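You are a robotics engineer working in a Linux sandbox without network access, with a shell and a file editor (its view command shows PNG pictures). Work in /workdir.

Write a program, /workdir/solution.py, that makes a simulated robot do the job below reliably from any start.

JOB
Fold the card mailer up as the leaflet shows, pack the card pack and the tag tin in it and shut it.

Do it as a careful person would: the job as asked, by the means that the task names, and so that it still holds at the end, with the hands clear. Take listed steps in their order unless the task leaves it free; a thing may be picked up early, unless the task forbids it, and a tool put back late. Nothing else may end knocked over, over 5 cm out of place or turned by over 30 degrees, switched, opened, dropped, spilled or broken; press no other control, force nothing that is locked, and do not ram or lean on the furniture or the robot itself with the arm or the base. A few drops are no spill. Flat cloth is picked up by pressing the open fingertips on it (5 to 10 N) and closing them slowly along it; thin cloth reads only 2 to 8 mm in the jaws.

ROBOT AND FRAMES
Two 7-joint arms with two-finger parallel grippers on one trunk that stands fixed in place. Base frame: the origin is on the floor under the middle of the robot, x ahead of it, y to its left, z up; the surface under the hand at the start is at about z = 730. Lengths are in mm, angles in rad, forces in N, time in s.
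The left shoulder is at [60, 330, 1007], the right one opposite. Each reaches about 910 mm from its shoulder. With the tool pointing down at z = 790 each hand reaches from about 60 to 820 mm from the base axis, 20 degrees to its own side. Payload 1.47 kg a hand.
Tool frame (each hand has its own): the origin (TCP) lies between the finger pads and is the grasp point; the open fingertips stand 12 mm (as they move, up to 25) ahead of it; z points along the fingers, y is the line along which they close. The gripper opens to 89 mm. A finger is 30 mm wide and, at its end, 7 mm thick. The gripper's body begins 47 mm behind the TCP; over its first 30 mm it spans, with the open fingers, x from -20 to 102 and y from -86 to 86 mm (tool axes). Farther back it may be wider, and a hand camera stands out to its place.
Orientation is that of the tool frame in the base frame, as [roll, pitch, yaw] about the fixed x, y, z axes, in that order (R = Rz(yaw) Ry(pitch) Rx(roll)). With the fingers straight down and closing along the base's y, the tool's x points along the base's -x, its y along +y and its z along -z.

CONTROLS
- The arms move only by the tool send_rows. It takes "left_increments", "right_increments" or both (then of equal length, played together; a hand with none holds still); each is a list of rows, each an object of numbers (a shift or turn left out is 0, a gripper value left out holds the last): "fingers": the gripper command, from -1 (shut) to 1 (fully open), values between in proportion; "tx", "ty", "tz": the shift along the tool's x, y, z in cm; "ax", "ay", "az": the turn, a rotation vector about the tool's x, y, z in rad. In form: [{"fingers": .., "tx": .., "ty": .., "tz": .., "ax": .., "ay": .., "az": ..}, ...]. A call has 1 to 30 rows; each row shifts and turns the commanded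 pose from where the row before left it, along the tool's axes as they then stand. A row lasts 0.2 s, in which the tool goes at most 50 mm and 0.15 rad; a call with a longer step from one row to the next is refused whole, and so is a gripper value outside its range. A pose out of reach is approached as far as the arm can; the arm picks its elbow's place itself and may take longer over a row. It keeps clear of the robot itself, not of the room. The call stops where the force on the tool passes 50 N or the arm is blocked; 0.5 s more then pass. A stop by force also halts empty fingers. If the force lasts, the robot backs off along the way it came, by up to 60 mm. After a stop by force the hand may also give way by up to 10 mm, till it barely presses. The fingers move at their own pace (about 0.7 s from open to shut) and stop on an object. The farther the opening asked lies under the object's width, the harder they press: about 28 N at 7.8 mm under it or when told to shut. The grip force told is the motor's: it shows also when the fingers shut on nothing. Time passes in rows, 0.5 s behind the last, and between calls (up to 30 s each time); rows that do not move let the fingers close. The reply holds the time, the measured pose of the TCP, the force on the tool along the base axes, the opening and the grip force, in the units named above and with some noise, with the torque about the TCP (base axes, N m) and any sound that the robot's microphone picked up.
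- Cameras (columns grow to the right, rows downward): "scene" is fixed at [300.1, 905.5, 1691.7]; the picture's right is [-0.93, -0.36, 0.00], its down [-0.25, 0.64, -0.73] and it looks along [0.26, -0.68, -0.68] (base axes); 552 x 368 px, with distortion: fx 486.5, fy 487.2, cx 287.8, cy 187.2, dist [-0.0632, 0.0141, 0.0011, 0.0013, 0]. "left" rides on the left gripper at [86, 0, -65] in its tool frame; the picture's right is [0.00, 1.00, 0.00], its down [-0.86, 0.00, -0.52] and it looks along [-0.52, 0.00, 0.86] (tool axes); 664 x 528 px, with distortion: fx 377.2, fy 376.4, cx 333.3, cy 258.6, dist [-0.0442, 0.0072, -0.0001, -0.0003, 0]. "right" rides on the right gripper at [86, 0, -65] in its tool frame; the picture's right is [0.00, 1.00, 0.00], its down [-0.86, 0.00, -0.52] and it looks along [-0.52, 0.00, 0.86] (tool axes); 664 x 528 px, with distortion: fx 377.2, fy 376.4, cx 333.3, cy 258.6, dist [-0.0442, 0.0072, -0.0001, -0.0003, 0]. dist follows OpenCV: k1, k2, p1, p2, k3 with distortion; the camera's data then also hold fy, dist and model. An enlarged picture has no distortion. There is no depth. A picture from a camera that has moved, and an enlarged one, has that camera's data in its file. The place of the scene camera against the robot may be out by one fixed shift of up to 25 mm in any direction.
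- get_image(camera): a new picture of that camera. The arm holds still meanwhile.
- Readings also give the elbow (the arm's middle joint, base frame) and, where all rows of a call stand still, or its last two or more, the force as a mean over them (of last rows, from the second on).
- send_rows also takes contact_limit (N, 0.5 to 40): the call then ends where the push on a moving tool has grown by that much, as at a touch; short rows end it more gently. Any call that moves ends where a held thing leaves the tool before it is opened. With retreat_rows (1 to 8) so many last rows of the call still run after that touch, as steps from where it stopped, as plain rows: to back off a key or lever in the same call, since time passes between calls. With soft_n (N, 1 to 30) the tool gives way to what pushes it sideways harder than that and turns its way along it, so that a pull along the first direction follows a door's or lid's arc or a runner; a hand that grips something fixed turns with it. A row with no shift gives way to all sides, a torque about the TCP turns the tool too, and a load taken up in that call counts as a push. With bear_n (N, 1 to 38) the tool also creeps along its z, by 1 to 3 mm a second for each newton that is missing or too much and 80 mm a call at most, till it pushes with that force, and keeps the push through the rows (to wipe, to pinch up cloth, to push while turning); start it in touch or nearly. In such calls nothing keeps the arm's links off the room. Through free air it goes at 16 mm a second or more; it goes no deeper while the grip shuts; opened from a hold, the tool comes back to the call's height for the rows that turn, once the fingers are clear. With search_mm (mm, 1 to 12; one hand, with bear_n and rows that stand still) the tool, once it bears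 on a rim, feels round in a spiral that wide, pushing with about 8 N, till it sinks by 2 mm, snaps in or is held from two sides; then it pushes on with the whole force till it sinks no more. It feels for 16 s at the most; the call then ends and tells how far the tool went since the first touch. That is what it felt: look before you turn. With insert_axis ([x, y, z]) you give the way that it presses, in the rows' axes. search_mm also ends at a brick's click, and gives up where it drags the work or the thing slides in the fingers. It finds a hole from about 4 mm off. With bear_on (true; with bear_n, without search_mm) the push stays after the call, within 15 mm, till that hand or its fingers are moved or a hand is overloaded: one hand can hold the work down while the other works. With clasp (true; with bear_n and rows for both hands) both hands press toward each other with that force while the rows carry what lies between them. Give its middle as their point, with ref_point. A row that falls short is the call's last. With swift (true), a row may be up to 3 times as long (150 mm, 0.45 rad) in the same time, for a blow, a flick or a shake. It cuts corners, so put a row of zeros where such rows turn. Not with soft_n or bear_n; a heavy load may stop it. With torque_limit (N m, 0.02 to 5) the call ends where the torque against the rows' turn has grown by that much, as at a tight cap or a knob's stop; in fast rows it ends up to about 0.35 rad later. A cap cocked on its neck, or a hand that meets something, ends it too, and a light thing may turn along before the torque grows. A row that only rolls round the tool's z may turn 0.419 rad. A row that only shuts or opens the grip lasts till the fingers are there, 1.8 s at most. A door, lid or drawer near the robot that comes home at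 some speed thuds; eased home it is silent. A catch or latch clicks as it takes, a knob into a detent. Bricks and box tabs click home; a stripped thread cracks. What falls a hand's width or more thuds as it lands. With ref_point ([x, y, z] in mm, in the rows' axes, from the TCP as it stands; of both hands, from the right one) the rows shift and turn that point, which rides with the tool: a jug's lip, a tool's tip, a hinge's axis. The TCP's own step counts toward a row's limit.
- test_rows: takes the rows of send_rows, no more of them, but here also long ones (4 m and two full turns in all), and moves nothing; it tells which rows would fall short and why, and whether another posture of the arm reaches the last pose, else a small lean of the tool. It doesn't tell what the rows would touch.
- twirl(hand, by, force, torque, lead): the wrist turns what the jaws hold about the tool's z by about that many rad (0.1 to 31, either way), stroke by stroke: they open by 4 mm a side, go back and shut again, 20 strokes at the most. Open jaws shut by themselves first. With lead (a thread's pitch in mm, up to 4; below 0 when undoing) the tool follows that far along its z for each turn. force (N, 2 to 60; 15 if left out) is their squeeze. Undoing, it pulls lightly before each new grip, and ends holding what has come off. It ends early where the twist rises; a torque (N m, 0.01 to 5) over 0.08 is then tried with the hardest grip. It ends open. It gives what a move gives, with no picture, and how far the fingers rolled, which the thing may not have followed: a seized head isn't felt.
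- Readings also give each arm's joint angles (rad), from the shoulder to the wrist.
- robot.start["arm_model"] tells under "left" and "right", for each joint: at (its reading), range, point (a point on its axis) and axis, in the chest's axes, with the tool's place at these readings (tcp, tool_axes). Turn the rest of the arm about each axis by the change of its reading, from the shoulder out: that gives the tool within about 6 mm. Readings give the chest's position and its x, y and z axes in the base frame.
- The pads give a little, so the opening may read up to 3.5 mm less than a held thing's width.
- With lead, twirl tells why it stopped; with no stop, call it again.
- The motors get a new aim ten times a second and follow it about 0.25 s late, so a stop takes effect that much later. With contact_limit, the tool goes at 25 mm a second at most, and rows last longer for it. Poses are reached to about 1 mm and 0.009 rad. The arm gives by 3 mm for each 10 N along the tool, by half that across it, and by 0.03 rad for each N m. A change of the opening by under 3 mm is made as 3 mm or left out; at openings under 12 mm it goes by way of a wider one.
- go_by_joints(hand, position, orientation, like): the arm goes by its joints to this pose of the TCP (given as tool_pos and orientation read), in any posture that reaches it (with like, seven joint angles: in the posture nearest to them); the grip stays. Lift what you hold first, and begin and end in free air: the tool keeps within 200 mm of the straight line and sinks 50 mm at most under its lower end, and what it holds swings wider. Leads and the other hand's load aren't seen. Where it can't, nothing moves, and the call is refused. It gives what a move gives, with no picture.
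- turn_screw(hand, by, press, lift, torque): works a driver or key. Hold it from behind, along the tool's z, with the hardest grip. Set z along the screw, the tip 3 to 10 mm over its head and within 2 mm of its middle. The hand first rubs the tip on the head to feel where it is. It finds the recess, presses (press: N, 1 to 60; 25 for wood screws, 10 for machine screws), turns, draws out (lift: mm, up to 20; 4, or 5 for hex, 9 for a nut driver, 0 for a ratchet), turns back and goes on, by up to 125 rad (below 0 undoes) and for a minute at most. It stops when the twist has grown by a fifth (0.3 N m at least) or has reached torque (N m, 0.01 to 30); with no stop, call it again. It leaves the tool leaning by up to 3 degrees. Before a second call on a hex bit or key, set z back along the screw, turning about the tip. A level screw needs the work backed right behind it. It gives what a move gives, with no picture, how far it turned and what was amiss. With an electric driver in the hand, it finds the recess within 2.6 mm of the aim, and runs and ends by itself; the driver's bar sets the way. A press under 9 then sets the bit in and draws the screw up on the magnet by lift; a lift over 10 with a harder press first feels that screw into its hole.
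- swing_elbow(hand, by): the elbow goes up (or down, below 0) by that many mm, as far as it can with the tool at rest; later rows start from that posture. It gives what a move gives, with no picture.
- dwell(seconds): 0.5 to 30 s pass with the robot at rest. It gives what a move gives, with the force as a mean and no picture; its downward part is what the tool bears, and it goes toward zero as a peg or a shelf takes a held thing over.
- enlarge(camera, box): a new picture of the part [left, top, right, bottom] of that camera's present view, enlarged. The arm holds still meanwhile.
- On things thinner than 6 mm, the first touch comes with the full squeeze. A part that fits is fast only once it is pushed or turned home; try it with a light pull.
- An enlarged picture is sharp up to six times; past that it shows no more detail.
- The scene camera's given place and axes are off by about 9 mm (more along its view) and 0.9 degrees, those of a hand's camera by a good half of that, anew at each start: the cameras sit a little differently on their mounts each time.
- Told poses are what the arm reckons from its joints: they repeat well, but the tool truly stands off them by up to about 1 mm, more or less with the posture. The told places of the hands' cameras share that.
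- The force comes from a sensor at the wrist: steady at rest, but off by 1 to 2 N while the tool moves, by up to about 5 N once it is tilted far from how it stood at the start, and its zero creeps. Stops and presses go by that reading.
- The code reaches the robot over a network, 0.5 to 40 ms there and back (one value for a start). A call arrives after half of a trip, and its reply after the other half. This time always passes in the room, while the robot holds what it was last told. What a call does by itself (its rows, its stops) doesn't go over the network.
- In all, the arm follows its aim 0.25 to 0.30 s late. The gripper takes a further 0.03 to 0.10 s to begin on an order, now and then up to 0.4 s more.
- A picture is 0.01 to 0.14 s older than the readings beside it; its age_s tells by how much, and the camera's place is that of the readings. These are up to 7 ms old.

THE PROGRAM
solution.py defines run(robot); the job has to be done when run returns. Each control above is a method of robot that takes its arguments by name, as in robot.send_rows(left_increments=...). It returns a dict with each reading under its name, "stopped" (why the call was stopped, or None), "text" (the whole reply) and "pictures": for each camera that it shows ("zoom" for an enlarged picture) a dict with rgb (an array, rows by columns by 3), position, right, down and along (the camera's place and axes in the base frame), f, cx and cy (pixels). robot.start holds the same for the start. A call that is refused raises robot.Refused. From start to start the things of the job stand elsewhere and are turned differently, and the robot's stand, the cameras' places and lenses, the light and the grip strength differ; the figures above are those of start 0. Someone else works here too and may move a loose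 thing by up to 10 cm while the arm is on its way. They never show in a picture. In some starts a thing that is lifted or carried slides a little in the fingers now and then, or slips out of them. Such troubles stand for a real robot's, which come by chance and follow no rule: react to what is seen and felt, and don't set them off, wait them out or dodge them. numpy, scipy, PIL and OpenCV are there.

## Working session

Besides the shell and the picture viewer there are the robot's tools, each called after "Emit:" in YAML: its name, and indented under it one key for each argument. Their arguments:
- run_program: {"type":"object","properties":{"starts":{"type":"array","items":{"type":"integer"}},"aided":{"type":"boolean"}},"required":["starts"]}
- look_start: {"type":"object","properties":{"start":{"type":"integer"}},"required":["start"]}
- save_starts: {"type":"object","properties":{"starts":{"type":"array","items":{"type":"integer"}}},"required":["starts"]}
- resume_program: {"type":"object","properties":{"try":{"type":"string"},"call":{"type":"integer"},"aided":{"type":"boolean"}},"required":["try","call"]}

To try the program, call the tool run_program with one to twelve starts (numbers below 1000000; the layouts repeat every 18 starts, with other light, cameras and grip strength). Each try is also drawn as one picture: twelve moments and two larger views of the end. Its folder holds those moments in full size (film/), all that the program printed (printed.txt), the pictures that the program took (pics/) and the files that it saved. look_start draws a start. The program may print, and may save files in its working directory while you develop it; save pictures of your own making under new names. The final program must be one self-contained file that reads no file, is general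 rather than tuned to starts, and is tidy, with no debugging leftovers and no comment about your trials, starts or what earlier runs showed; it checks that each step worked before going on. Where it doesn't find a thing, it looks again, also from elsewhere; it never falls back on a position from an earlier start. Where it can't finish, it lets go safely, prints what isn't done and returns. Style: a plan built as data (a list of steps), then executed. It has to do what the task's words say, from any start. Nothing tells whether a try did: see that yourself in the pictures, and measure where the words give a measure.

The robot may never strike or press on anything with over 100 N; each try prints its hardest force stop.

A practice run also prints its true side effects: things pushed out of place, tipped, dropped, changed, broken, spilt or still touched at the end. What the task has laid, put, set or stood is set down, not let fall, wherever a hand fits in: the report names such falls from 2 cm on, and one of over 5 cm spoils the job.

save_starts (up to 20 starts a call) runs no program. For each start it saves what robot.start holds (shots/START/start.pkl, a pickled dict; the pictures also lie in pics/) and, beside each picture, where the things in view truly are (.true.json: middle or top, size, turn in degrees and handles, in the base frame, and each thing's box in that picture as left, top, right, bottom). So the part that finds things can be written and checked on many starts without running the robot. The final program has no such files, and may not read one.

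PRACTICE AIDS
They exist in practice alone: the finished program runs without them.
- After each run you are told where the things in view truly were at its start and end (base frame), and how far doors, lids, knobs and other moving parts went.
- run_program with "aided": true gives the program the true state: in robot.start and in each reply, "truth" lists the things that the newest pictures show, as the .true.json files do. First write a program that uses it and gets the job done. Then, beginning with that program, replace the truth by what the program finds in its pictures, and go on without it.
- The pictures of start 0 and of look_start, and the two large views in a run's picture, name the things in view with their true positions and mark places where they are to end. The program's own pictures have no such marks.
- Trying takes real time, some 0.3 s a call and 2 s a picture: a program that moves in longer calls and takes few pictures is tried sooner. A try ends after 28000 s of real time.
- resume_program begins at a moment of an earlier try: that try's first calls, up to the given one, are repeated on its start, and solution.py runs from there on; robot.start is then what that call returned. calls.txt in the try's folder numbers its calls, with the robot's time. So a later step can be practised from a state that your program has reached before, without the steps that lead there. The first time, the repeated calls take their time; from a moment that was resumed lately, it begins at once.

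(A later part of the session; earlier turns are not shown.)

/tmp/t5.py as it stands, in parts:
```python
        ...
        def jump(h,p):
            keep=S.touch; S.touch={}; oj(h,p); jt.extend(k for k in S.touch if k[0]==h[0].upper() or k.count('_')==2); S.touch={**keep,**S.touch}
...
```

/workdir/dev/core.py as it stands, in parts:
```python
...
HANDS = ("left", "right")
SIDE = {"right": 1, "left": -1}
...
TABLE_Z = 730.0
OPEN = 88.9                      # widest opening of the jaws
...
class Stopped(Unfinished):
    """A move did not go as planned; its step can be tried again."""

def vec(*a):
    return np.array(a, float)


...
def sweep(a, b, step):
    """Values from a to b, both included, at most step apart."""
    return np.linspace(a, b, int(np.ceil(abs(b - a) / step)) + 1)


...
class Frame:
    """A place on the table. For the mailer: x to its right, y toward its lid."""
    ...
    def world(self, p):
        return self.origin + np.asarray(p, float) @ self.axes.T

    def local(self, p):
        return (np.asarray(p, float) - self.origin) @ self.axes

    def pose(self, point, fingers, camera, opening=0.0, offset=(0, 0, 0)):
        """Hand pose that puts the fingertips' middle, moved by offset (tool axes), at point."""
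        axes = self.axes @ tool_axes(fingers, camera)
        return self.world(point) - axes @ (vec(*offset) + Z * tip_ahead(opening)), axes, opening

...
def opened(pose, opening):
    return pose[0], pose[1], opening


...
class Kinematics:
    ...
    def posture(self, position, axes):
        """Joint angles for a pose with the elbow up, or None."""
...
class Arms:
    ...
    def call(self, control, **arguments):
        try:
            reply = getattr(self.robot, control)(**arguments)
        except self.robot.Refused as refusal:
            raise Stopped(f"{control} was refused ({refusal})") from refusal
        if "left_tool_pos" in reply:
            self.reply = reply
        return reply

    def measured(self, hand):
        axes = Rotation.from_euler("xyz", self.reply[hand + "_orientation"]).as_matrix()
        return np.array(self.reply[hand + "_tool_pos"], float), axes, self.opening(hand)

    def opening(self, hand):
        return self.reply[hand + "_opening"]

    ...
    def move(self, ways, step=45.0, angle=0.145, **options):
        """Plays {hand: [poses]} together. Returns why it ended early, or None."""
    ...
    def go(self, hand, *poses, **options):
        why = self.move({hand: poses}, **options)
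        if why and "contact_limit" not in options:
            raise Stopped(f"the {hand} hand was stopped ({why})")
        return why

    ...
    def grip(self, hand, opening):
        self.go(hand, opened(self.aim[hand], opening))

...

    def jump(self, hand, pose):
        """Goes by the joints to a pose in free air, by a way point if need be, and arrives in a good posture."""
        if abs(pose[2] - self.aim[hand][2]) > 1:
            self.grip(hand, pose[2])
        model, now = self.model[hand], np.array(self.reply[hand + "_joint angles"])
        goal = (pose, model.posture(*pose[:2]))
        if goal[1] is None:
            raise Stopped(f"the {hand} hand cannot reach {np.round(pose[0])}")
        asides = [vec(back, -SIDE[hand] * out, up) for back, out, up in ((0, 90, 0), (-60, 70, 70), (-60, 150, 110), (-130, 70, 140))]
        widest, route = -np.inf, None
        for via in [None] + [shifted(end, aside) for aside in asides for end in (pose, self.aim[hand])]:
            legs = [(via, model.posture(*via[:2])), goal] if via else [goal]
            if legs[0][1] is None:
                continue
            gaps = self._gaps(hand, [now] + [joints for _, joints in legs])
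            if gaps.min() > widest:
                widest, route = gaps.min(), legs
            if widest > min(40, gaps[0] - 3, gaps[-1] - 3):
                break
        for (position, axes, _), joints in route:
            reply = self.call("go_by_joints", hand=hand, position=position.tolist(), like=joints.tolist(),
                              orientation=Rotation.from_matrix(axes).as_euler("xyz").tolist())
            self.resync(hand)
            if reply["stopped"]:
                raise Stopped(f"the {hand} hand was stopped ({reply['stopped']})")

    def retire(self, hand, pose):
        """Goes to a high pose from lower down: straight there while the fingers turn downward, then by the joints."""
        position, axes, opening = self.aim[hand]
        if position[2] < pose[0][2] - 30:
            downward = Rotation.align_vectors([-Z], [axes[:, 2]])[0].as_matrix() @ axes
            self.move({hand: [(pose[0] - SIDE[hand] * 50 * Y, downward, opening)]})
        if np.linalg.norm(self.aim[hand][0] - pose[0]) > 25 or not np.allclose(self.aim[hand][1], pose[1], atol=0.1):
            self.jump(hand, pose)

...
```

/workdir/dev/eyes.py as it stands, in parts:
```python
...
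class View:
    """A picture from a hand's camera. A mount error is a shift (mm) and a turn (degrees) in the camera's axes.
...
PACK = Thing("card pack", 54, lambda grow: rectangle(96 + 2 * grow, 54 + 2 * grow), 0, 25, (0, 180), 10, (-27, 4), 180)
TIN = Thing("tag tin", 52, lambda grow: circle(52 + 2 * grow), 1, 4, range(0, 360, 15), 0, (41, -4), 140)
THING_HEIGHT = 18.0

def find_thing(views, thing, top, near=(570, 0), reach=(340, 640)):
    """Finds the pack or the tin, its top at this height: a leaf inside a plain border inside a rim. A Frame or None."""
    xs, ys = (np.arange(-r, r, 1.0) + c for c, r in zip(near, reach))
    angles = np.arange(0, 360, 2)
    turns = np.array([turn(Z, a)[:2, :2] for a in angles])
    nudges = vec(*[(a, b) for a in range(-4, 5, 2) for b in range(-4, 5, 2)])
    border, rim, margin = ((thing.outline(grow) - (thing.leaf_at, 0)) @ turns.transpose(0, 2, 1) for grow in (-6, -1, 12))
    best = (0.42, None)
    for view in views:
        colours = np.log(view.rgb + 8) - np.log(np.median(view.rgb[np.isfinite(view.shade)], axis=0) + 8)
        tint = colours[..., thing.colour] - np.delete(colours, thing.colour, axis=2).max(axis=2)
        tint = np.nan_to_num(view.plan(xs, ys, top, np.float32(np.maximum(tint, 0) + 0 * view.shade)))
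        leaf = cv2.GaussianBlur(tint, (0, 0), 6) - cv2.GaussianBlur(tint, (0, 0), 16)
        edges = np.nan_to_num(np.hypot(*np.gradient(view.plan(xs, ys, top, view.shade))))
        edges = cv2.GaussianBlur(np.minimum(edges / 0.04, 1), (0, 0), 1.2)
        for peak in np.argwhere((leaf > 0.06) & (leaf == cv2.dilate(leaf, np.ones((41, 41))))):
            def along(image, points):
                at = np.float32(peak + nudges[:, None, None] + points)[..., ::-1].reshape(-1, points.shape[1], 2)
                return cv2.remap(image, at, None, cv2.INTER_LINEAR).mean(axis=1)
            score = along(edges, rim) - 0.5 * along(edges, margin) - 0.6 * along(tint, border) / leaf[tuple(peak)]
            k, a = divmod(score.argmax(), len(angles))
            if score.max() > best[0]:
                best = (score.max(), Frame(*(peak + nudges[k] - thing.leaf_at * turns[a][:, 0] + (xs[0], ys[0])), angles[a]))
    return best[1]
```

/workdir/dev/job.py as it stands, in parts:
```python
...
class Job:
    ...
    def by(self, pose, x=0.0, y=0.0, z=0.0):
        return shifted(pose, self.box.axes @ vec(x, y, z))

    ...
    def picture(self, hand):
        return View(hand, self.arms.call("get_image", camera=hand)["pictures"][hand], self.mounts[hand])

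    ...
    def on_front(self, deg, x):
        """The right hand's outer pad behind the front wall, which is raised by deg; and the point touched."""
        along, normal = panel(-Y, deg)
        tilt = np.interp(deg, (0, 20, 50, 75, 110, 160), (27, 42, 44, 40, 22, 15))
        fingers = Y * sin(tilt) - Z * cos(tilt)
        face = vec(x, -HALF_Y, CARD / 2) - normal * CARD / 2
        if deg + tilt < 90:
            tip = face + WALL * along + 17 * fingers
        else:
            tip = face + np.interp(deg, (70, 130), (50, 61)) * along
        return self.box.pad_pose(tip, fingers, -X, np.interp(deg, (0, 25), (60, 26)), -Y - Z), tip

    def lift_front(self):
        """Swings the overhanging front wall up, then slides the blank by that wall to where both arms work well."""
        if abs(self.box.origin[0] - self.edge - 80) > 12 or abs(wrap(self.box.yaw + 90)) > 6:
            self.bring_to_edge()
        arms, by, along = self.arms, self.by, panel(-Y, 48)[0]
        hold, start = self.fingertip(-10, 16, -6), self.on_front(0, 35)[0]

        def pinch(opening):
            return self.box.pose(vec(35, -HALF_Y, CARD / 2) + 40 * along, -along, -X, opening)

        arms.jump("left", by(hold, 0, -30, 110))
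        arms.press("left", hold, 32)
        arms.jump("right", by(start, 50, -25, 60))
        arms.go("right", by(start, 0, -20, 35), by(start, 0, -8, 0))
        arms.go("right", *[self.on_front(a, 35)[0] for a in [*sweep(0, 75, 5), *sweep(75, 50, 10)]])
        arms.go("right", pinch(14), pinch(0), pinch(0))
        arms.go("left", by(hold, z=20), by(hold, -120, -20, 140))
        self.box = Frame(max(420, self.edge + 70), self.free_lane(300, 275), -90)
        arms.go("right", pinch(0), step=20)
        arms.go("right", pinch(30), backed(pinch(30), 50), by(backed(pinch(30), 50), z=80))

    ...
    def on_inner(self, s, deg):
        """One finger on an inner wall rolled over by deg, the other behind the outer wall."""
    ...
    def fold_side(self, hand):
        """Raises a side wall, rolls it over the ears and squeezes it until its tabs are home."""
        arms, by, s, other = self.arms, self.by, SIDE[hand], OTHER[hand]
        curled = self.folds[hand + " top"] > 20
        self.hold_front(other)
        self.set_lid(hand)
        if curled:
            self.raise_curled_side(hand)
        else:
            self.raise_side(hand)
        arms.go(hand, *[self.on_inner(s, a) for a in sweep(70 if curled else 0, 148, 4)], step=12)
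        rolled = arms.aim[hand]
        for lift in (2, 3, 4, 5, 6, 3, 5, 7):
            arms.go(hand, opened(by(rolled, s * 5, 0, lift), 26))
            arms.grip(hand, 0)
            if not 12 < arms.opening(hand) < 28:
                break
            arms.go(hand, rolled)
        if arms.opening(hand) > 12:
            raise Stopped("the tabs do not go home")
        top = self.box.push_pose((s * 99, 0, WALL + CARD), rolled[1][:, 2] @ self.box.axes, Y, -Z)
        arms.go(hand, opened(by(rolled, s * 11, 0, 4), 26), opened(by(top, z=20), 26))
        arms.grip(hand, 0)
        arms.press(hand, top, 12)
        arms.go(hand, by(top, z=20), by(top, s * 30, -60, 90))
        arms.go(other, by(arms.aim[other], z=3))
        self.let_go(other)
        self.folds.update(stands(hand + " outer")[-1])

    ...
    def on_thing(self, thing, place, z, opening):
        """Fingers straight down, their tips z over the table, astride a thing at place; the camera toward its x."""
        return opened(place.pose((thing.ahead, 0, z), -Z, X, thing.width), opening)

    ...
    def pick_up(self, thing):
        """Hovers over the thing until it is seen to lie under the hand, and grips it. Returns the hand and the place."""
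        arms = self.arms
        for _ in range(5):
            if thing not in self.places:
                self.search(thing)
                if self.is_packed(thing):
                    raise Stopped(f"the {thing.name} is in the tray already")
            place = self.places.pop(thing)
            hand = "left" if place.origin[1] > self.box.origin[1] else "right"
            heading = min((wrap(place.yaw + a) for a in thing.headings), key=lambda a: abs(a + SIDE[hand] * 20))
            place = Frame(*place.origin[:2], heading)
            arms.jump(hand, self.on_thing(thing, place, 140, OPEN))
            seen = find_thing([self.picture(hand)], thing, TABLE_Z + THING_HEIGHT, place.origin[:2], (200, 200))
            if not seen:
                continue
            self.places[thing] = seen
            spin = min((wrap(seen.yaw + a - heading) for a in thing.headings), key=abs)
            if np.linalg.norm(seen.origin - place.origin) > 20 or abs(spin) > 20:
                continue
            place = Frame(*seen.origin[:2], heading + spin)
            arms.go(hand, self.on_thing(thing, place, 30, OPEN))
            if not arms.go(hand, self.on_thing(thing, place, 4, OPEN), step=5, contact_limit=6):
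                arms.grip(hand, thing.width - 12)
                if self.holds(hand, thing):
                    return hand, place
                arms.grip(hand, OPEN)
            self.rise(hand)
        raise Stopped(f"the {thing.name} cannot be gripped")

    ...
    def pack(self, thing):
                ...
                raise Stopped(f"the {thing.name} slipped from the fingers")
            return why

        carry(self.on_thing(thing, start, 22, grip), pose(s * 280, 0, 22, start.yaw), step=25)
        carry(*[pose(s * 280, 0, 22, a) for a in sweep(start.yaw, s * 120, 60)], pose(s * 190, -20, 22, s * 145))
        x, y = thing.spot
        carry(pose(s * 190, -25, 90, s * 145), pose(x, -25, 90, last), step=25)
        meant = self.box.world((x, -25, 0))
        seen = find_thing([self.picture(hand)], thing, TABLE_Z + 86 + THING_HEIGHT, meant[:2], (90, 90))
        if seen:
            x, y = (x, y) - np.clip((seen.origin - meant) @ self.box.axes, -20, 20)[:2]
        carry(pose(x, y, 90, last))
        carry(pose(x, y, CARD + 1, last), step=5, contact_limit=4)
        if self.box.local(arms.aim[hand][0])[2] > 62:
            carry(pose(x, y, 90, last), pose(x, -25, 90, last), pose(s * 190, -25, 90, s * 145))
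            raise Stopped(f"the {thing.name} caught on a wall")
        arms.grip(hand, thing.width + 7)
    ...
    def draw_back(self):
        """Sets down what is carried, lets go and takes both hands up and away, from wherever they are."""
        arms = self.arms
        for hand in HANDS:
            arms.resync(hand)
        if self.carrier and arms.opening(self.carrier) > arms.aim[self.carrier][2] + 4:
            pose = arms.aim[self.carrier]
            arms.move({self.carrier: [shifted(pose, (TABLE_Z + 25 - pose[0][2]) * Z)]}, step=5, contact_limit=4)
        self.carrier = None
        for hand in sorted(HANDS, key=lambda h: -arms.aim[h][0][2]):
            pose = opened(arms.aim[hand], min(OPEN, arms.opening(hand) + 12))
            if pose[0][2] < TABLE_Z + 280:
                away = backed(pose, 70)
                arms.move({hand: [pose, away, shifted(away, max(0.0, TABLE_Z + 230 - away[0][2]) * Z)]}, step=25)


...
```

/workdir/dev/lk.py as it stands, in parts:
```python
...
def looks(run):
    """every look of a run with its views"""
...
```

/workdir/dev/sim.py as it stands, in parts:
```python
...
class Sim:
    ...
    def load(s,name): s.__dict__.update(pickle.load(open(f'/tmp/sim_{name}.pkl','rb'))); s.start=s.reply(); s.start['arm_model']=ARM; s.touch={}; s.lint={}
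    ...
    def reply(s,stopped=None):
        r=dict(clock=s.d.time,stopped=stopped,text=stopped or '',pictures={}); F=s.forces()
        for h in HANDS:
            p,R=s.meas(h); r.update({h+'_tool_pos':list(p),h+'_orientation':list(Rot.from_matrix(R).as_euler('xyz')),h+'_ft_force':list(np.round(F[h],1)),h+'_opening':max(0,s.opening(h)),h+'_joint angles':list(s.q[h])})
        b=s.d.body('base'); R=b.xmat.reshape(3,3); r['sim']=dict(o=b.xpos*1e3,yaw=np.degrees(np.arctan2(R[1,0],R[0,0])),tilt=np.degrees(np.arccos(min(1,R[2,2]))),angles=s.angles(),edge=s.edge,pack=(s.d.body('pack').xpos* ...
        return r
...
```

Emit:
resume_program:
  try: "037_start7"
  call: 328
  aided: true

```text
start 7: the program ran to its end; ended at 555 s after 8 calls; force stops 0; side effects: mailer front is still touched; mailer left side is still touched; mailer left inner is still touched; picture: runs/038_start7/film.png
truly, at the start (base frame, mm): card mailer middle [446.0, 111.0, 731.0], turned -119.0 degrees; card pack middle [486.0, 425.0, 739.0], turned -139.0 degrees; card mailer inside top [449.0, 109.0, 733.0], turned -119.0 degrees; tag tin middle [549.0, -181.0, 739.0], turned -90.0 degrees; card mailer right back ear middle [466.0, -44.0, 731.0], turned to 0.0 degrees (shut 90.0, open 0.0); card mailer right inner wall middle [349.0, -68.0, 731.0], turned to 0.0 degrees (shut 90.0, open 0.0); card mailer right lid wing middle [554.0, -79.0, 731.0], turned to 0.0 degrees (shut 90.0, open 0.0); card mailer right wall top middle [365.0, -38.0, 731.0], turned to 0.0 degrees (shut 90.0, open 0.0); card mailer right outer wall middle [382.0, -7.0, 731.0], turned to 0.0 degrees (shut 90.0, open 0.0); card mailer back wall middle [528.0, 67.0, 731.0], turned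 to -0.0 degrees (shut 90.0, open 0.0); card mailer lid middle [608.0, 23.0, 731.0], turned to -0.0 degrees (shut 90.0, open 0.0); card mailer left inner wall middle [543.0, 291.0, 731.0], turned to 0.0 degrees (shut 90.0, open 0.0); card mailer right front ear middle [305.0, 43.0, 731.0], turned to -0.0 degrees (shut 90.0, open 0.0); card mailer left wall top middle [527.0, 261.0, 731.0], turned to 0.0 degrees (shut 90.0, open 0.0); leaf pane middle [496.0, 608.0, 739.0], turned 0.0 degrees; card mailer left front ear middle [426.0, 267.0, 731.0], turned to -0.0 degrees (shut 90.0, open 0.0)
truly, at the end (base frame, mm): card mailer middle [429.0, 95.0, 732.0], turned -87.0 degrees; card pack middle [486.0, 425.0, 739.0], turned -139.0 degrees; card mailer inside top [433.0, 96.0, 733.0], turned -87.0 degrees; card mailer left inner wall middle [424.0, 192.0, 766.0], turned to 109.8 degrees (shut 90.0, open 0.0); card mailer left outer wall middle [424.0, 198.0, 763.0], turned to 90.3 degrees (shut 90.0, open 0.0); card mailer left front ear middle [390.0, 193.0, 762.0], turned to 89.8 degrees (shut 90.0, open 0.0); card mailer left wall top middle [424.0, 195.0, 796.0], turned to 70.3 degrees (shut 90.0, open 0.0); card mailer left back ear middle [458.0, 197.0, 762.0], turned to 89.8 degrees (shut 90.0, open 0.0); card mailer right front ear middle [401.0, -6.0, 762.0], turned to 89.6 degrees (shut 90.0, open 0.0); card mailer front wall middle [368.0, 92.0, 763.0], turned to 90.0 degrees (shut 90.0, open 0.0); card mailer right inner wall middle [434.0, -1.0, 765.0], turned to 98.0 degrees (shut 90.0, open 0.0); card mailer left lid wing middle [489.0, 214.0, 855.0], turned to -8.4 degrees (shut 90.0, open 0.0); card mailer back wall middle [491.0, 99.0, 763.0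], turned to 89.5 degrees (shut 90.0, open 0.0); card mailer lid middle [492.0, 99.0, 854.0], turned to 0.3 degrees (shut 90.0, open 0.0); card mailer right lid wing middle [501.0, -16.0, 855.0], turned to -8.0 degrees (shut 90.0, open 0.0); card mailer tuck flap middle [492.0, 99.0, 942.0], turned to -0.0 degrees (shut 90.0, open 0.0)
truly, parts that move: card mailer right back ear turns from 90 (shut) to 0 (open) degrees: 0 at the start, -78.8 to 172 on the way, 89.5 at the end; card mailer right inner wall turns from 90 (shut) to 0 (open) degrees: 0 at the start, -0.1 to 105.1 on the way, 98 at the end; card mailer right lid wing turns from 90 (shut) to 0 (open) degrees: 0 at the start, -12.1 to 9.5 on the way, -8 at the end; card mailer right wall top turns from 90 (shut) to 0 (open) degrees: 0 at the start, -0.7 to 98.9 on the way, 81.2 at the end; card mailer right outer wall turns from 90 (shut) to 0 (open) degrees: 0 at the start, 0 to 90.4 on the way, 89.6 at the end; card mailer back wall turns from 90 (shut) to 0 (open) degrees: -0 at the start, -0.9 to 163.3 on the way, 89.5 at the end; card mailer lid turns from 90 (shut) to 0 (open) degrees: -0 at the start, -0.5 to 2.8 on the way, 0.3 at the end; card mailer left inner wall turns from 90 (shut) to 0 (open) degrees: 0 at the start, 0 to 109.8 on the way, 109.8 at the end
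[-87.15838473 -11.02738774  49.04812743] 35.08323054627925 [-86.9791748  -11.24968434  49.4       ]
```

```bash
cd /workdir; sed -E 's/ +/ /g; s/-0([, ])/0\1/g' runs/038_start7/log.txt | cut -c1-130 | tail -7
```

```text
330 body:1396 sl d=0,1,0 liw=76 lwt=89 l-1,0,7 lw22.0 rw2.8 
331 body:1399 sl d=1,1,0 liw=65 lwt=91 rw2.8 
332 body:1395 sl d=1,0,0 lwt=96 l1,-1,4 rw2.8 
333 body:1396 sl d=1,0,0 liw=89 lwt=79 l-2,0,6 lw20.4 rw2.8 
334 body:1399 sl d=1,0,0 bw=90 low=88 liw=76 lwt=83 rw2.8 
335 body:1395 sl d=1,1,0 lwt=89 r0,0,3 rw2.8 
336 body:1396 sl d=3,0,0 low=90 liw=110 lwt=70 l-6,3,6 r3,-2,3 lw9.2 rw2.8 
```

```bash
cd /workdir; dev/ex 037_start7 305 328 <<'E'
hand, s = "left", -1
rolled = self.on_inner(s, 148); arms.aim[hand] = opened(arms.aim[hand], rolled[2])
for lift in range(5):
    arms.go(hand, opened(by(rolled, s * 2, 0, -12), 32), step=5)
    arms.go(hand, opened(by(rolled, s * 8, 0, -9), 26), step=5)
    arms.grip(hand, 0)
    if not 12 < arms.opening(hand) < 28:
        break
arms.go(hand, opened(by(rolled, s * 11, 0, -9), 26))
E
```

```text
(no output)
```

Emit:
resume_program:
  try: "037_start7"
  call: 328
  aided: true

```text
start 7: the program ran to its end; ended at 551 s after 4 calls; force stops 0; side effects: mailer front is still touched; picture: runs/039_start7/film.png
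truly, at the start (base frame, mm): card mailer middle [446.0, 111.0, 731.0], turned -119.0 degrees; card pack middle [486.0, 425.0, 739.0], turned -139.0 degrees; card mailer inside top [449.0, 109.0, 733.0], turned -119.0 degrees; tag tin middle [549.0, -181.0, 739.0], turned -90.0 degrees; card mailer right back ear middle [466.0, -44.0, 731.0], turned to 0.0 degrees (shut 90.0, open 0.0); card mailer right inner wall middle [349.0, -68.0, 731.0], turned to 0.0 degrees (shut 90.0, open 0.0); card mailer right lid wing middle [554.0, -79.0, 731.0], turned to 0.0 degrees (shut 90.0, open 0.0); card mailer right wall top middle [365.0, -38.0, 731.0], turned to 0.0 degrees (shut 90.0, open 0.0); card mailer right outer wall middle [382.0, -7.0, 731.0], turned to 0.0 degrees (shut 90.0, open 0.0); card mailer back wall middle [528.0, 67.0, 731.0], turned to -0.0 degrees (shut 90.0, open 0.0); card mailer lid middle [608.0, 23.0, 731.0], turned to -0.0 degrees (shut 90.0, open 0.0); card mailer left inner wall middle [543.0, 291.0, 731.0], turned to 0.0 degrees (shut 90.0, open 0.0); card mailer right front ear middle [305.0, 43.0, 731.0], turned to -0.0 degrees (shut 90.0, open 0.0); card mailer left wall top middle [527.0, 261.0, 731.0], turned to 0.0 degrees (shut 90.0, open 0.0); leaf pane middle [496.0, 608.0, 739.0], turned 0.0 degrees; card mailer left front ear middle [426.0, 267.0, 731.0], turned to -0.0 degrees (shut 90.0, open 0.0)
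truly, at the end (base frame, mm): card mailer middle [430.0, 97.0, 732.0], turned -87.0 degrees; card pack middle [486.0, 425.0, 739.0], turned -139.0 degrees; card mailer inside top [434.0, 97.0, 733.0], turned -87.0 degrees; card mailer left inner wall middle [425.0, 193.0, 765.0], turned to 99.0 degrees (shut 90.0, open 0.0); card mailer left outer wall middle [425.0, 200.0, 763.0], turned to 89.6 degrees (shut 90.0, open 0.0); card mailer left wall top middle [425.0, 197.0, 795.0], turned to 80.3 degrees (shut 90.0, open 0.0); card mailer left back ear middle [459.0, 198.0, 762.0], turned to 89.6 degrees (shut 90.0, open 0.0); card mailer right front ear middle [401.0, -5.0, 762.0], turned to 89.6 degrees (shut 90.0, open 0.0); card mailer front wall middle [369.0, 94.0, 763.0], turned to 90.1 degrees (shut 90.0, open 0.0); card mailer right inner wall middle [435.0, 0.0, 765.0], turned to 98.0 degrees (shut 90.0, open 0.0); card mailer left lid wing middle [490.0, 215.0, 856.0], turned to -8.4 degrees (shut 90.0, open 0.0); card mailer back wall middle [492.0, 100.0, 763.0], turned to 89.5 degrees (shut 90.0, open 0.0); card mailer lid middle [492.0, 100.0, 855.0], turned to 0.2 degrees (shut 90.0, open 0.0); card mailer right lid wing middle [501.0, -15.0, 856.0], turned to -8.0 degrees (shut 90.0, open 0.0); card mailer tuck flap middle [493.0, 100.0, 943.0], turned to -0.0 degrees (shut 90.0, open 0.0); leaf pane middle [496.0, 608.0, 739.0], turned 0.0 degrees
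truly, parts that move: card mailer right back ear turns from 90 (shut) to 0 (open) degrees: 0 at the start, 0 to 0 on the way, 0 at the end; card mailer right inner wall turns from 90 (shut) to 0 (open) degrees: 0 at the start, 0 to 98.1 on the way, 98 at the end; card mailer right lid wing turns from 90 (shut) to 0 (open) degrees: 0 at the start, -8 to 0 on the way, -8 at the end; card mailer right wall top turns from 90 (shut) to 0 (open) degrees: 0 at the start, 0 to 0 on the way, 0 at the end; card mailer right outer wall turns from 90 (shut) to 0 (open) degrees: 0 at the start, 0 to 0 on the way, 0 at the end; card mailer back wall turns from 90 (shut) to 0 (open) degrees: -0 at the start, -0 to 89.5 on the way, 89.5 at the end; card mailer lid turns from 90 (shut) to 0 (open) degrees: -0 at the start, -0 to 0.2 on the way, 0.2 at the end; card mailer left inner wall turns from 90 (shut) to 0 (open) degrees: 0 at the start, 0 to 109.4 on the way, 99 at the end
```

```bash
cd /workdir; sed -E 's/ +/ /g; s/-0([, ])/0\1/g' runs/039_start7/log.txt | cut -c1-130
```

```text
329 body:1394 sl d=0,0,0 fw=90 bw=90 low=90 liw=60 lwt=99 llw=-8 lfe=90 lbe=90 riw=98 rlw=-8 rfe=90 r0,-1,4 rw3.2 ack=[486,425,739
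330 body:1395 sl d=-3,0,0 t1 liw=63 l4,-1,-1 r-4,0,1 rw2.8 
331 body:1396 sl d=2,0,0 liw=109 lwt=71 l-3,2,1 r2,-3,3 lw9.2 rw2.8 
332 body:1399 sl d=1,1,0 liw=99 lwt=80 rw2.8 click 
```

```bash
cd /workdir; grep -n "lift_front\|LOOK" runs/037_start9/log.txt | sed -E 's/ +/ /g; s/-0([, ])/0\1/g' | cut -d: -f2- | cut -c1-170 | awk 'NR<=45' | grep -v "^LOOK [0-9][0-9] " | head -40
```

```text
70 lift_front:874 gl d=0,-1,0 
71 lift_front:875 sl d=0,-1,0 
72 lift_front:875 sl d=0,-1,0 l-2,-3,9 
73 lift_front:875 sl d=0,0,0 l-3,-5,17 
74 lift_front:875 sl d=0,0,0 l-4,-7,24 
75 lift_front:875 sl d=0,0,0 l-3,-6,27 
76 lift_front:875 sl d=0,0,0 l-3,-7,31 
77 lift_front:875 sl d=0,0,0 l-2,-5,31 
78 lift_front:875 sl d=0,0,0 l-1,-3,30 
79 lift_front:876 sr d=0,0,0 l-1,-3,30 
80 lift_front:876 gr d=0,0,0 l-1,-3,29 
81 lift_front:877 sr d=0,0,0 l-1,-3,30 
82 lift_front:878 sr d=0,8,1 bw=53 stopped in row 3 (left hand): the force on the tool passed its limit a 
LOOK 102 484,106,-89 d=-1,0,0 s0.92 
103 lift_front:874 gl d=-1,0,0 
104 lift_front:875 sl d=-1,0,0 
105 lift_front:875 sl d=0,0,0 l-2,-3,8 
106 lift_front:875 sl d=0,1,0 l-3,-5,16 
107 lift_front:875 sl d=0,1,0 l-4,-7,24 
108 lift_front:875 sl d=0,1,0 l-3,-8,27 
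109 lift_front:875 sl d=0,1,0 l-3,-5,30 
110 lift_front:875 sl d=0,1,0 l-2,-5,31 
111 lift_front:875 sl d=0,1,0 l-1,-3,30 
112 lift_front:876 sr d=0,1,0 l-1,-3,30 
113 lift_front:876 gr d=0,1,0 l0,-3,29 
114 lift_front:876 gr d=0,1,0 l-1,-3,30 
115 lift_front:877 sr d=0,1,0 l0,-3,30 
116 lift_front:878 sr d=0,2,0 fw=50 l0,-2,29 r-2,-2,-1 
117 lift_front:879 sr d=0,2,0 fw=48 l0,-2,29 rw2.9 
118 lift_front:880 sl d=-1,2,0 rw2.9 
119 lift_front:882 sr d=-1,1,0 bw=50 rw2.9 
120 lift_front:883 sr d=-1,4,0 fw=33 
LOOK 127 474,77,-89 d=-1,0,-1 s0.89 fw=41/33
LOOK 165 472,77,-90 d=-1,0,0 s0.91 bw=99/98 fw=42/32
LOOK 198 476,78,-89 s0.90 fw=83/85
LOOK 223 476,77,-89 d=-1,0,0 s0.90 rbe=88/88
LOOK 246 476,78,-89 s0.91 rfe=90/88
LOOK 270 475,78,-89 s0.91 lbe=91/88
LOOK 293 476,77,-89 d=0,-1,0 s0.89 lfe=90/89
```

```bash
cd /workdir; grep "LOOK" runs/037_start9/log.txt | head -8 | cut -c1-80; dev/lg 037_start9 82 101 | head -20; n=$(grep LOOK runs/037_start9/log.txt | awk '$2<70{n=$2}END{print n}'); dev/ex 037_start9 $n 81 <<'E'
arms.aim["right"] = opened(arms.aim["right"], 60)
print(arms.reply["right_joint angles"], arms.reply["right_elbow"], arms.reply["left_joint angles"], arms.reply["left_elbow"])
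for a in sweep(0, 20, 5):
    arms.go("right", self.on_front(a, 35)[0])
    print(a, np.round(self.box.local(arms.measured("right")[0]) - self.box.local(arms.aim["right"][0]), 1), arms.reply["right_joint angles"])
E
```

```text
LOOK 18 525,109,-70  s1.00 
LOOK 26 504,103,-80 d=1,0,0 s1.00 
LOOK 34 490,103,-86  s0.99 
LOOK 42 484,105,-88 d=0,0,-1 s1.00 
LOOK 69 483,107,-88 d=0,-1,0 s0.91 bw=55/55
LOOK 92 494,106,-87 d=-1,-1,0 s0.87 fw=5/1
LOOK 102 484,106,-89 d=-1,0,0 s0.92 
LOOK 127 474,77,-89 d=-1,0,-1 s0.89 fw=41/33
82 lift_front:878 sr d=0,8,1 bw=53 stopped in row 3 (left hand): the force on the tool passed its limit a 
83 draw_back:1270 sl d=1,10,1 
84 draw_back:1270 sr d=1,10,1 
85 look:766 sl d=1,10,1 
86 look:766 sl d=1,10,1 
87 look:766 gl d=1,10,1 
88 look:766 sr d=1,10,1 
89 look:766 sr d=1,10,1 
90 look:766 gr d=1,10,1 
91 see:744 gl d=1,10,1 
92 see:744 gr d=1,10,1 
LOOK 92 494,106,-87 d=-1,-1,0 s0.87 fw=5/1
96 drag:801 slr d=-1,-1,0 l-1,-1,4 r0,-2,4 
97 drag:802 slr d=0,-9,-2 l1,-3,15 r3,5,12 
98 drag:804 slr d=0,4,1 
99 drag:804 slr d=0,4,1 
100 drag:805 slr d=0,4,1 
101 see:744 gl d=0,4,1 
```

Emit:
resume_program:
  try: "037_start9"
  call: 81
  aided: true

```text
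start 9: the program ran to its end; ended at 145 s after 5 calls; force stops 0; side effects: mailer is still touched; mailer front is still touched; picture: runs/040_start9/film.png
truly, at the start (base frame, mm): card mailer middle [544.0, 113.0, 731.0], turned -58.0 degrees; card pack middle [585.0, 413.0, 739.0], turned -159.0 degrees; card mailer inside top [548.0, 115.0, 733.0], turned -58.0 degrees; tag tin middle [632.0, -201.0, 739.0], turned -91.0 degrees; card mailer left wall top middle [454.0, 257.0, 731.0], turned to 0.0 degrees (shut 90.0, open 0.0); card mailer left outer wall middle [472.0, 228.0, 731.0], turned to 0.0 degrees (shut 90.0, open 0.0); card mailer left inner wall middle [436.0, 286.0, 731.0], turned to 0.0 degrees (shut 90.0, open 0.0); card mailer left back ear middle [554.0, 270.0, 731.0], turned to 0.0 degrees (shut 90.0, open 0.0); card mailer left front ear middle [399.0, 172.0, 731.0], turned to -0.0 degrees (shut 90.0, open 0.0); card mailer right front ear middle [534.0, -43.0, 731.0], turned to -0.0 degrees (shut 90.0, open 0.0); card mailer front wall middle [466.0, 64.0, 731.0], turned to 0.0 degrees (shut 90.0, open 0.0); card mailer back wall middle [623.0, 163.0, 731.0], turned to -0.0 degrees (shut 90.0, open 0.0); card mailer left lid wing middle [640.0, 310.0, 731.0], turned to 0.0 degrees (shut 90.0, open 0.0); card mailer right outer wall middle [616.0, -1.0, 731.0], turned to 0.0 degrees (shut 90.0, open 0.0); card mailer right wall top middle [635.0, -31.0, 731.0], turned to 0.0 degrees (shut 90.0, open 0.0); card mailer right inner wall middle [653.0, -60.0, 731.0], turned to 0.0 degrees (shut 90.0, open 0.0)
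truly, at the end (base frame, mm): card mailer middle [483.0, 107.0, 731.0], turned -88.0 degrees; card pack middle [585.0, 413.0, 739.0], turned -159.0 degrees; card mailer inside top [487.0, 107.0, 733.0], turned -88.0 degrees; tag tin middle [632.0, -201.0, 739.0], turned -91.0 degrees; card mailer front wall middle [392.0, 104.0, 742.0], turned to 18.9 degrees (shut 90.0, open 0.0); card mailer back wall middle [563.0, 109.0, 757.0], turned to 54.5 degrees (shut 90.0, open 0.0); card mailer right front ear middle [397.0, -23.0, 741.0], turned to 0.0 degrees (shut 90.0, open 0.0); card mailer left outer wall middle [479.0, 242.0, 732.0], turned to 0.1 degrees (shut 90.0, open 0.0); card mailer left back ear middle [558.0, 237.0, 756.0], turned to 0.0 degrees (shut 90.0, open 0.0); card mailer lid middle [617.0, 111.0, 831.0], turned to -0.9 degrees (shut 90.0, open 0.0); card mailer right outer wall middle [487.0, -28.0, 732.0], turned to 0.0 degrees (shut 90.0, open 0.0); card mailer right back ear middle [566.0, -18.0, 756.0], turned to 0.1 degrees (shut 90.0, open 0.0); card mailer left front ear middle [390.0, 232.0, 742.0], turned to 1.0 degrees (shut 90.0, open 0.0); card mailer left wall top middle [478.0, 277.0, 732.0], turned to 0.3 degrees (shut 90.0, open 0.0); card mailer left lid wing middle [614.0, 226.0, 832.0], turned to 0.0 degrees (shut 90.0, open 0.0); card mailer right wall top middle [488.0, -63.0, 732.0], turned to 0.9 degrees (shut 90.0, open 0.0)
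truly, parts that move: card mailer left wall top turns from 90 (shut) to 0 (open) degrees: 0 at the start, 0 to 0.3 on the way, 0.3 at the end; card mailer left outer wall turns from 90 (shut) to 0 (open) degrees: 0 at the start, 0 to 0.2 on the way, 0.1 at the end; card mailer left inner wall turns from 90 (shut) to 0 (open) degrees: 0 at the start, 0 to 0 on the way, -0 at the end; card mailer left back ear turns from 90 (shut) to 0 (open) degrees: 0 at the start, 0 to 0 on the way, 0 at the end; card mailer left front ear turns from 90 (shut) to 0 (open) degrees: -0 at the start, -0 to 1.1 on the way, 1 at the end; card mailer right front ear turns from 90 (shut) to 0 (open) degrees: -0 at the start, -0 to -0 on the way, 0 at the end; card mailer front wall turns from 90 (shut) to 0 (open) degrees: 0 at the start, -4.1 to 18.9 on the way, 18.9 at the end; card mailer back wall turns from 90 (shut) to 0 (open) degrees: -0 at the start, -0.7 to 83.1 on the way, 54.5 at the end
[0.962, 0.449, -0.01, 2.213, -1.127, 0.41, 0.386] [159.9, -186.8, 1247.9] [0.419, 0.443, 0.021, 2.107, 0.056, 0.665, -1.145] [217.9, 259.0, 1249.1]
0.0 [ 0.1 -0.1  0.6] [0.946, 0.454, -0.016, 2.203, -1.126, 0.393, 0.37]
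5.0 [ 0.6 -0.4  0.2] [1.016, 0.435, -0.052, 2.222, -1.244, 0.431, 0.511]
10.0 [ 0.7 -0.4 -0.2] [1.063, 0.417, -0.073, 2.239, -1.349, 0.464, 0.632]
15.0 [ 0.7 -0.3 -0.6] [1.108, 0.408, -0.082, 2.25, -1.419, 0.525, 0.73]
20.0 [ 0.5 -0.3  0. ] [1.147, 0.401, -0.086, 2.262, -1.485, 0.585, 0.813]
```

```bash
cd /workdir; sed -E 's/ +/ /g; s/-0([, ])/0\1/g' runs/040_start9/log.txt | cut -c1-160
```

```text
82 body:1394 sr d=0,0,0 bw=54 l-1,-3,30 ack=[585,413,739]t0 tin=[632,-201,739]t0 
83 body:1394 sr d=0,0,0 fw=4 l-1,-3,30 
84 body:1394 sr d=0,0,0 fw=9 l-1,-3,30 r0,-2,-3 
85 body:1394 sr d=0,0,0 fw=13 l-1,-3,30 r0,-3,-4 
86 body:1394 sr d=0,0,0 fw=19 l-1,-3,30 r0,-3,-5 
```

```bash
cd /workdir/dev; python3 - <<'E'
import re
def sub(f,a,b):
    s=open(f).read(); assert s.count(a)==1,(f,a,s.count(a)); open(f,'w').write(s.replace(a,b))
# squeeze
sub('job.py','''        for lift in (2, 3, 4, 5, 6, 3, 5, 7):
            arms.go(hand, opened(by(rolled, s * 5, 0, lift), 26))
            arms.grip(hand, 0)
            if not 12 < arms.opening(hand) < 28:
                break
            arms.go(hand, rolled)
''','''        for _ in range(8):
            arms.go(hand, opened(by(rolled, s * 2, 0, -12), 32), opened(by(rolled, s * 8, 0, -9), 26), step=4)
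            arms.grip(hand, 0)
            if not 12 < arms.opening(hand) < 28:
                break
''')
sub('job.py','opened(by(rolled, s * 11, 0, 4), 26), opened','opened(by(rolled, s * 11, 0, -9), 26), opened(by(rolled, s * 11, 0, 4), 26), opened')
# front lift
sub('job.py','(27, 42, 44, 40, 22, 15)','(35, 42, 44, 40, 22, 15)')
sub('job.py','[*sweep(0, 75, 5), *sweep(75, 50, 10)]','[*sweep(2, 14, 3), *sweep(18, 75, 5), *sweep(75, 50, 10)]')
# draw back
sub('job.py','sorted(HANDS, key=lambda h: -arms.aim[h][0][2])','sorted(HANDS, key=lambda h: (1 < arms.opening(h) < 6, -arms.aim[h][0][2]))')
sub('job.py','''"""Sets down what is carried, lets go and takes both hands up and away, from wherever they are."""''','''"""Sets down what is carried, lets go and takes the hands up and away, the one that holds the mailer last."""''')
# finder
sub('eyes.py','''def find_thing(views, thing, top, near=(570, 0), reach=(340, 640)):
    """Finds the pack or the tin, its top at this height: a leaf inside a plain border inside a rim. A Frame or None."""
    xs, ys = (np.arange(-r, r, 1.0) + c for c, r in zip(near, reach))
''','''def find_thing(views, thing, top, expected=None, reach=200):
    """Finds the pack or the tin, its top at this height: a leaf inside a plain border inside a rim. A Frame or None.

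    Where it is expected, its rim alone will do, since glare may hide the leaf."""
    window = zip(expected.origin, (reach, reach)) if expected else ((570, 340), (0, 640))
    xs, ys = (np.arange(-half, half, 1.0) + middle for middle, half in window)
    hints = [np.int32(expected.world((thing.leaf_at + a, b, 0))[:2] - (xs[0], ys[0]))
             for a in (-9, 0, 9) for b in (-9, 0, 9)] if expected else []
''')
sub('eyes.py','''        for peak in np.argwhere((leaf > 0.06) & (leaf == cv2.dilate(leaf, np.ones((41, 41))))):''','''        for peak in [*np.argwhere((leaf > 0.06) & (leaf == cv2.dilate(leaf, np.ones((41, 41))))), *hints]:''')
sub('eyes.py','''/ leaf[tuple(peak)]''','''/ max(leaf[tuple(peak)], 0.06)''')
sub('job.py','''            place = Frame(*place.origin[:2], heading)
            arms.jump(hand, self.on_thing(thing, place, 140, OPEN))
            seen = find_thing([self.picture(hand)], thing, TABLE_Z + THING_HEIGHT, place.origin[:2], (200, 200))
''','''            arms.jump(hand, self.on_thing(thing, Frame(*place.origin[:2], heading), height, OPEN))
            seen = find_thing([self.picture(hand)], thing, TABLE_Z + THING_HEIGHT, place)
''')
sub('job.py','''        for _ in range(5):
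            if thing not in self.places:''','''        for height in (140, 170, 120, 200, 140):
            if thing not in self.places:''')
sub('job.py','''TABLE_Z + 86 + THING_HEIGHT, meant[:2], (90, 90))''','''TABLE_Z + 86 + THING_HEIGHT, Frame(*meant[:2], last), 90)''')
# jump
sub('core.py','''    def jump(self, hand, pose):
        """Goes by the joints to a pose in free air, by a way point if need be, and arrives in a good posture."""
        if abs(pose[2] - self.aim[hand][2]) > 1:
            self.grip(hand, pose[2])
        model,''','''    def jump(self, hand, pose):
        """Goes to a pose in free air and arrives in a good posture. If the arm finds no way, it tries from higher up."""
        if abs(pose[2] - self.aim[hand][2]) > 1:
            self.grip(hand, pose[2])
        try:
            self._by_joints(hand, pose)
        except NoWay:
            x, y, z = self.aim[hand][0]
            self._hang(hand, vec(np.clip(x, 320, 520), -SIDE[hand] * max(abs(y), 230), max(z + 60, TABLE_Z + 300)))
            self._by_joints(hand, pose)

    def _hang(self, hand, position):
        """Goes straight to a position while the fingers turn downward."""
        _, axes, opening = self.aim[hand]
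        self.move({hand: [(position, Rotation.align_vectors([-Z], [axes[:, 2]])[0].as_matrix() @ axes, opening)]})

    def _by_joints(self, hand, pose):
        """Goes by the joints, over a way point if that keeps the hand clearer of the mailer and the other hand."""
        model,''')
sub('core.py','''        position, axes, opening = self.aim[hand]
        if position[2] < pose[0][2] - 30:
            downward = Rotation.align_vectors([-Z], [axes[:, 2]])[0].as_matrix() @ axes
            self.move({hand: [(pose[0] - SIDE[hand] * 50 * Y, downward, opening)]})
''','''        if self.aim[hand][0][2] < pose[0][2] - 30:
            self._hang(hand, pose[0] - SIDE[hand] * 50 * Y)
''')
sub('core.py','''raise Stopped(f"{control} was refused''','''raise NoWay(f"{control} was refused''')
sub('core.py','''def vec(*a):''','''class NoWay(Stopped):
    """The robot refused a move."""


def vec(*a):''')
E
cat > /tmp/p2.py <<'E'
from lk import *
L=looks('037_start12')[-1]
for n in ('666_left','674_left'):
    j=json.load(open(f'/workdir/runs/037_start12/pics/{n}.json')); j={k:np.array(v) if isinstance(v,list) else v for k,v in j.items()}
    v=View('left',{**j,'rgb':cv2.imread(f'/workdir/runs/037_start12/pics/{n}.png')[:,:,::-1]},L['mounts']['left'])
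    for e in (Frame(652,276,198),Frame(658,270,20),Frame(700,230,198)):
        t=time.time(); r=find_thing([v],PACK,748,e); print(r and (r.origin,r.yaw),round(time.time()-t,2))
    print(find_thing([v],TIN,748,Frame(700,230,198)))
E
./r /tmp/p2.py; sed -n 1,30p t5.py | cut -c1-170
```

```text
(array([651.78, 273.73, 730.  ]), np.int64(198)) 0.17
(array([661.22, 277.27, 730.  ]), np.int64(18)) 0.15
None 0.13
None
(array([651.78, 273.73, 730.  ]), np.int64(198)) 0.14
(array([653.22, 274.27, 730.  ]), np.int64(18)) 0.13
None 0.12
None
import sys,time; sys.path.insert(0,'/workdir/dev')
import sim as SM, numpy as np, mujoco
g={}
for f in ('core.py','eyes.py','job.py'): exec(compile(open('/workdir/dev/'+f).read(),f,'exec'),g)
globals().update({k:v for k,v in g.items() if not k.startswith('__')})
def nm(n):
    w=n.split(); return n if len(w)==1 else w[0][0]+''.join(w[1:]) if len(w)==2 else w[0][0]+w[1][0]+'ear'
def setup(edge,y,pack,tin):
    S=SM.Sim((edge+80,y),-90,edge,pack,tin); S.start['chest position']=[0,0,1007]; J=Job(S); J.edge=edge
    def see(changed=()):
        m=S.reply()['sim']; J.box=Frame(*m['o'][:2],m['yaw'])
        for n in J.folds: J.folds[n]=m['angles'][nm(n)]
        J.places[PACK]=Frame(*m['pack'][0][:2],m['pack'][1]); J.places[TIN]=Frame(*m['tin'][:2],0); J.mind_mailer(); return True
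    def ft(v,th,*a):
        m=S.reply()['sim']; return Frame(*m['pack'][0][:2],m['pack'][1]) if th is PACK else Frame(*m['tin'][:2],0)
    g['find_thing']=ft; J.picture=lambda h:None; J.see=see; J.bring_to_edge=lambda:None; see(); J.look(); S.report()
    J.pinch=lambda h,w:J.arms.grip(h,0)
    g0=J.arms._gaps; c0=J.arms.call; J.gl=[]; last=[0]
    def gaps(h,P): r=g0(h,P); last[0]=(h[0],len(P)-1,round(r.min()),round(r[0]),round(r[-1])); J.gl.append(last[0]); return r
    J.arms._gaps=gaps
    return S,J
def force(S,**a):
    for n,(v,mx) in a.items(): i=S.names.index(n); S.d.qpos[S.qa[i]]=np.radians(v); S.mx[i]=mx; S.rest[i]=v
    S.play({},0.4)
def go(S,J,steps,only=('!!',)):
    for st in steps:
        jt=[]; oj=J.arms.jump
        def jump(h,p):
            keep=S.touch; S.touch={}; oj(h,p); jt.extend(k for k in S.touch if k[0]==h[0].upper() or k.count('_')==2); S.touch={**keep,**S.touch}
        J.arms.jump=jump; x=''
```

```bash
cd /workdir; dev/mk
```

```text
(no output)
```

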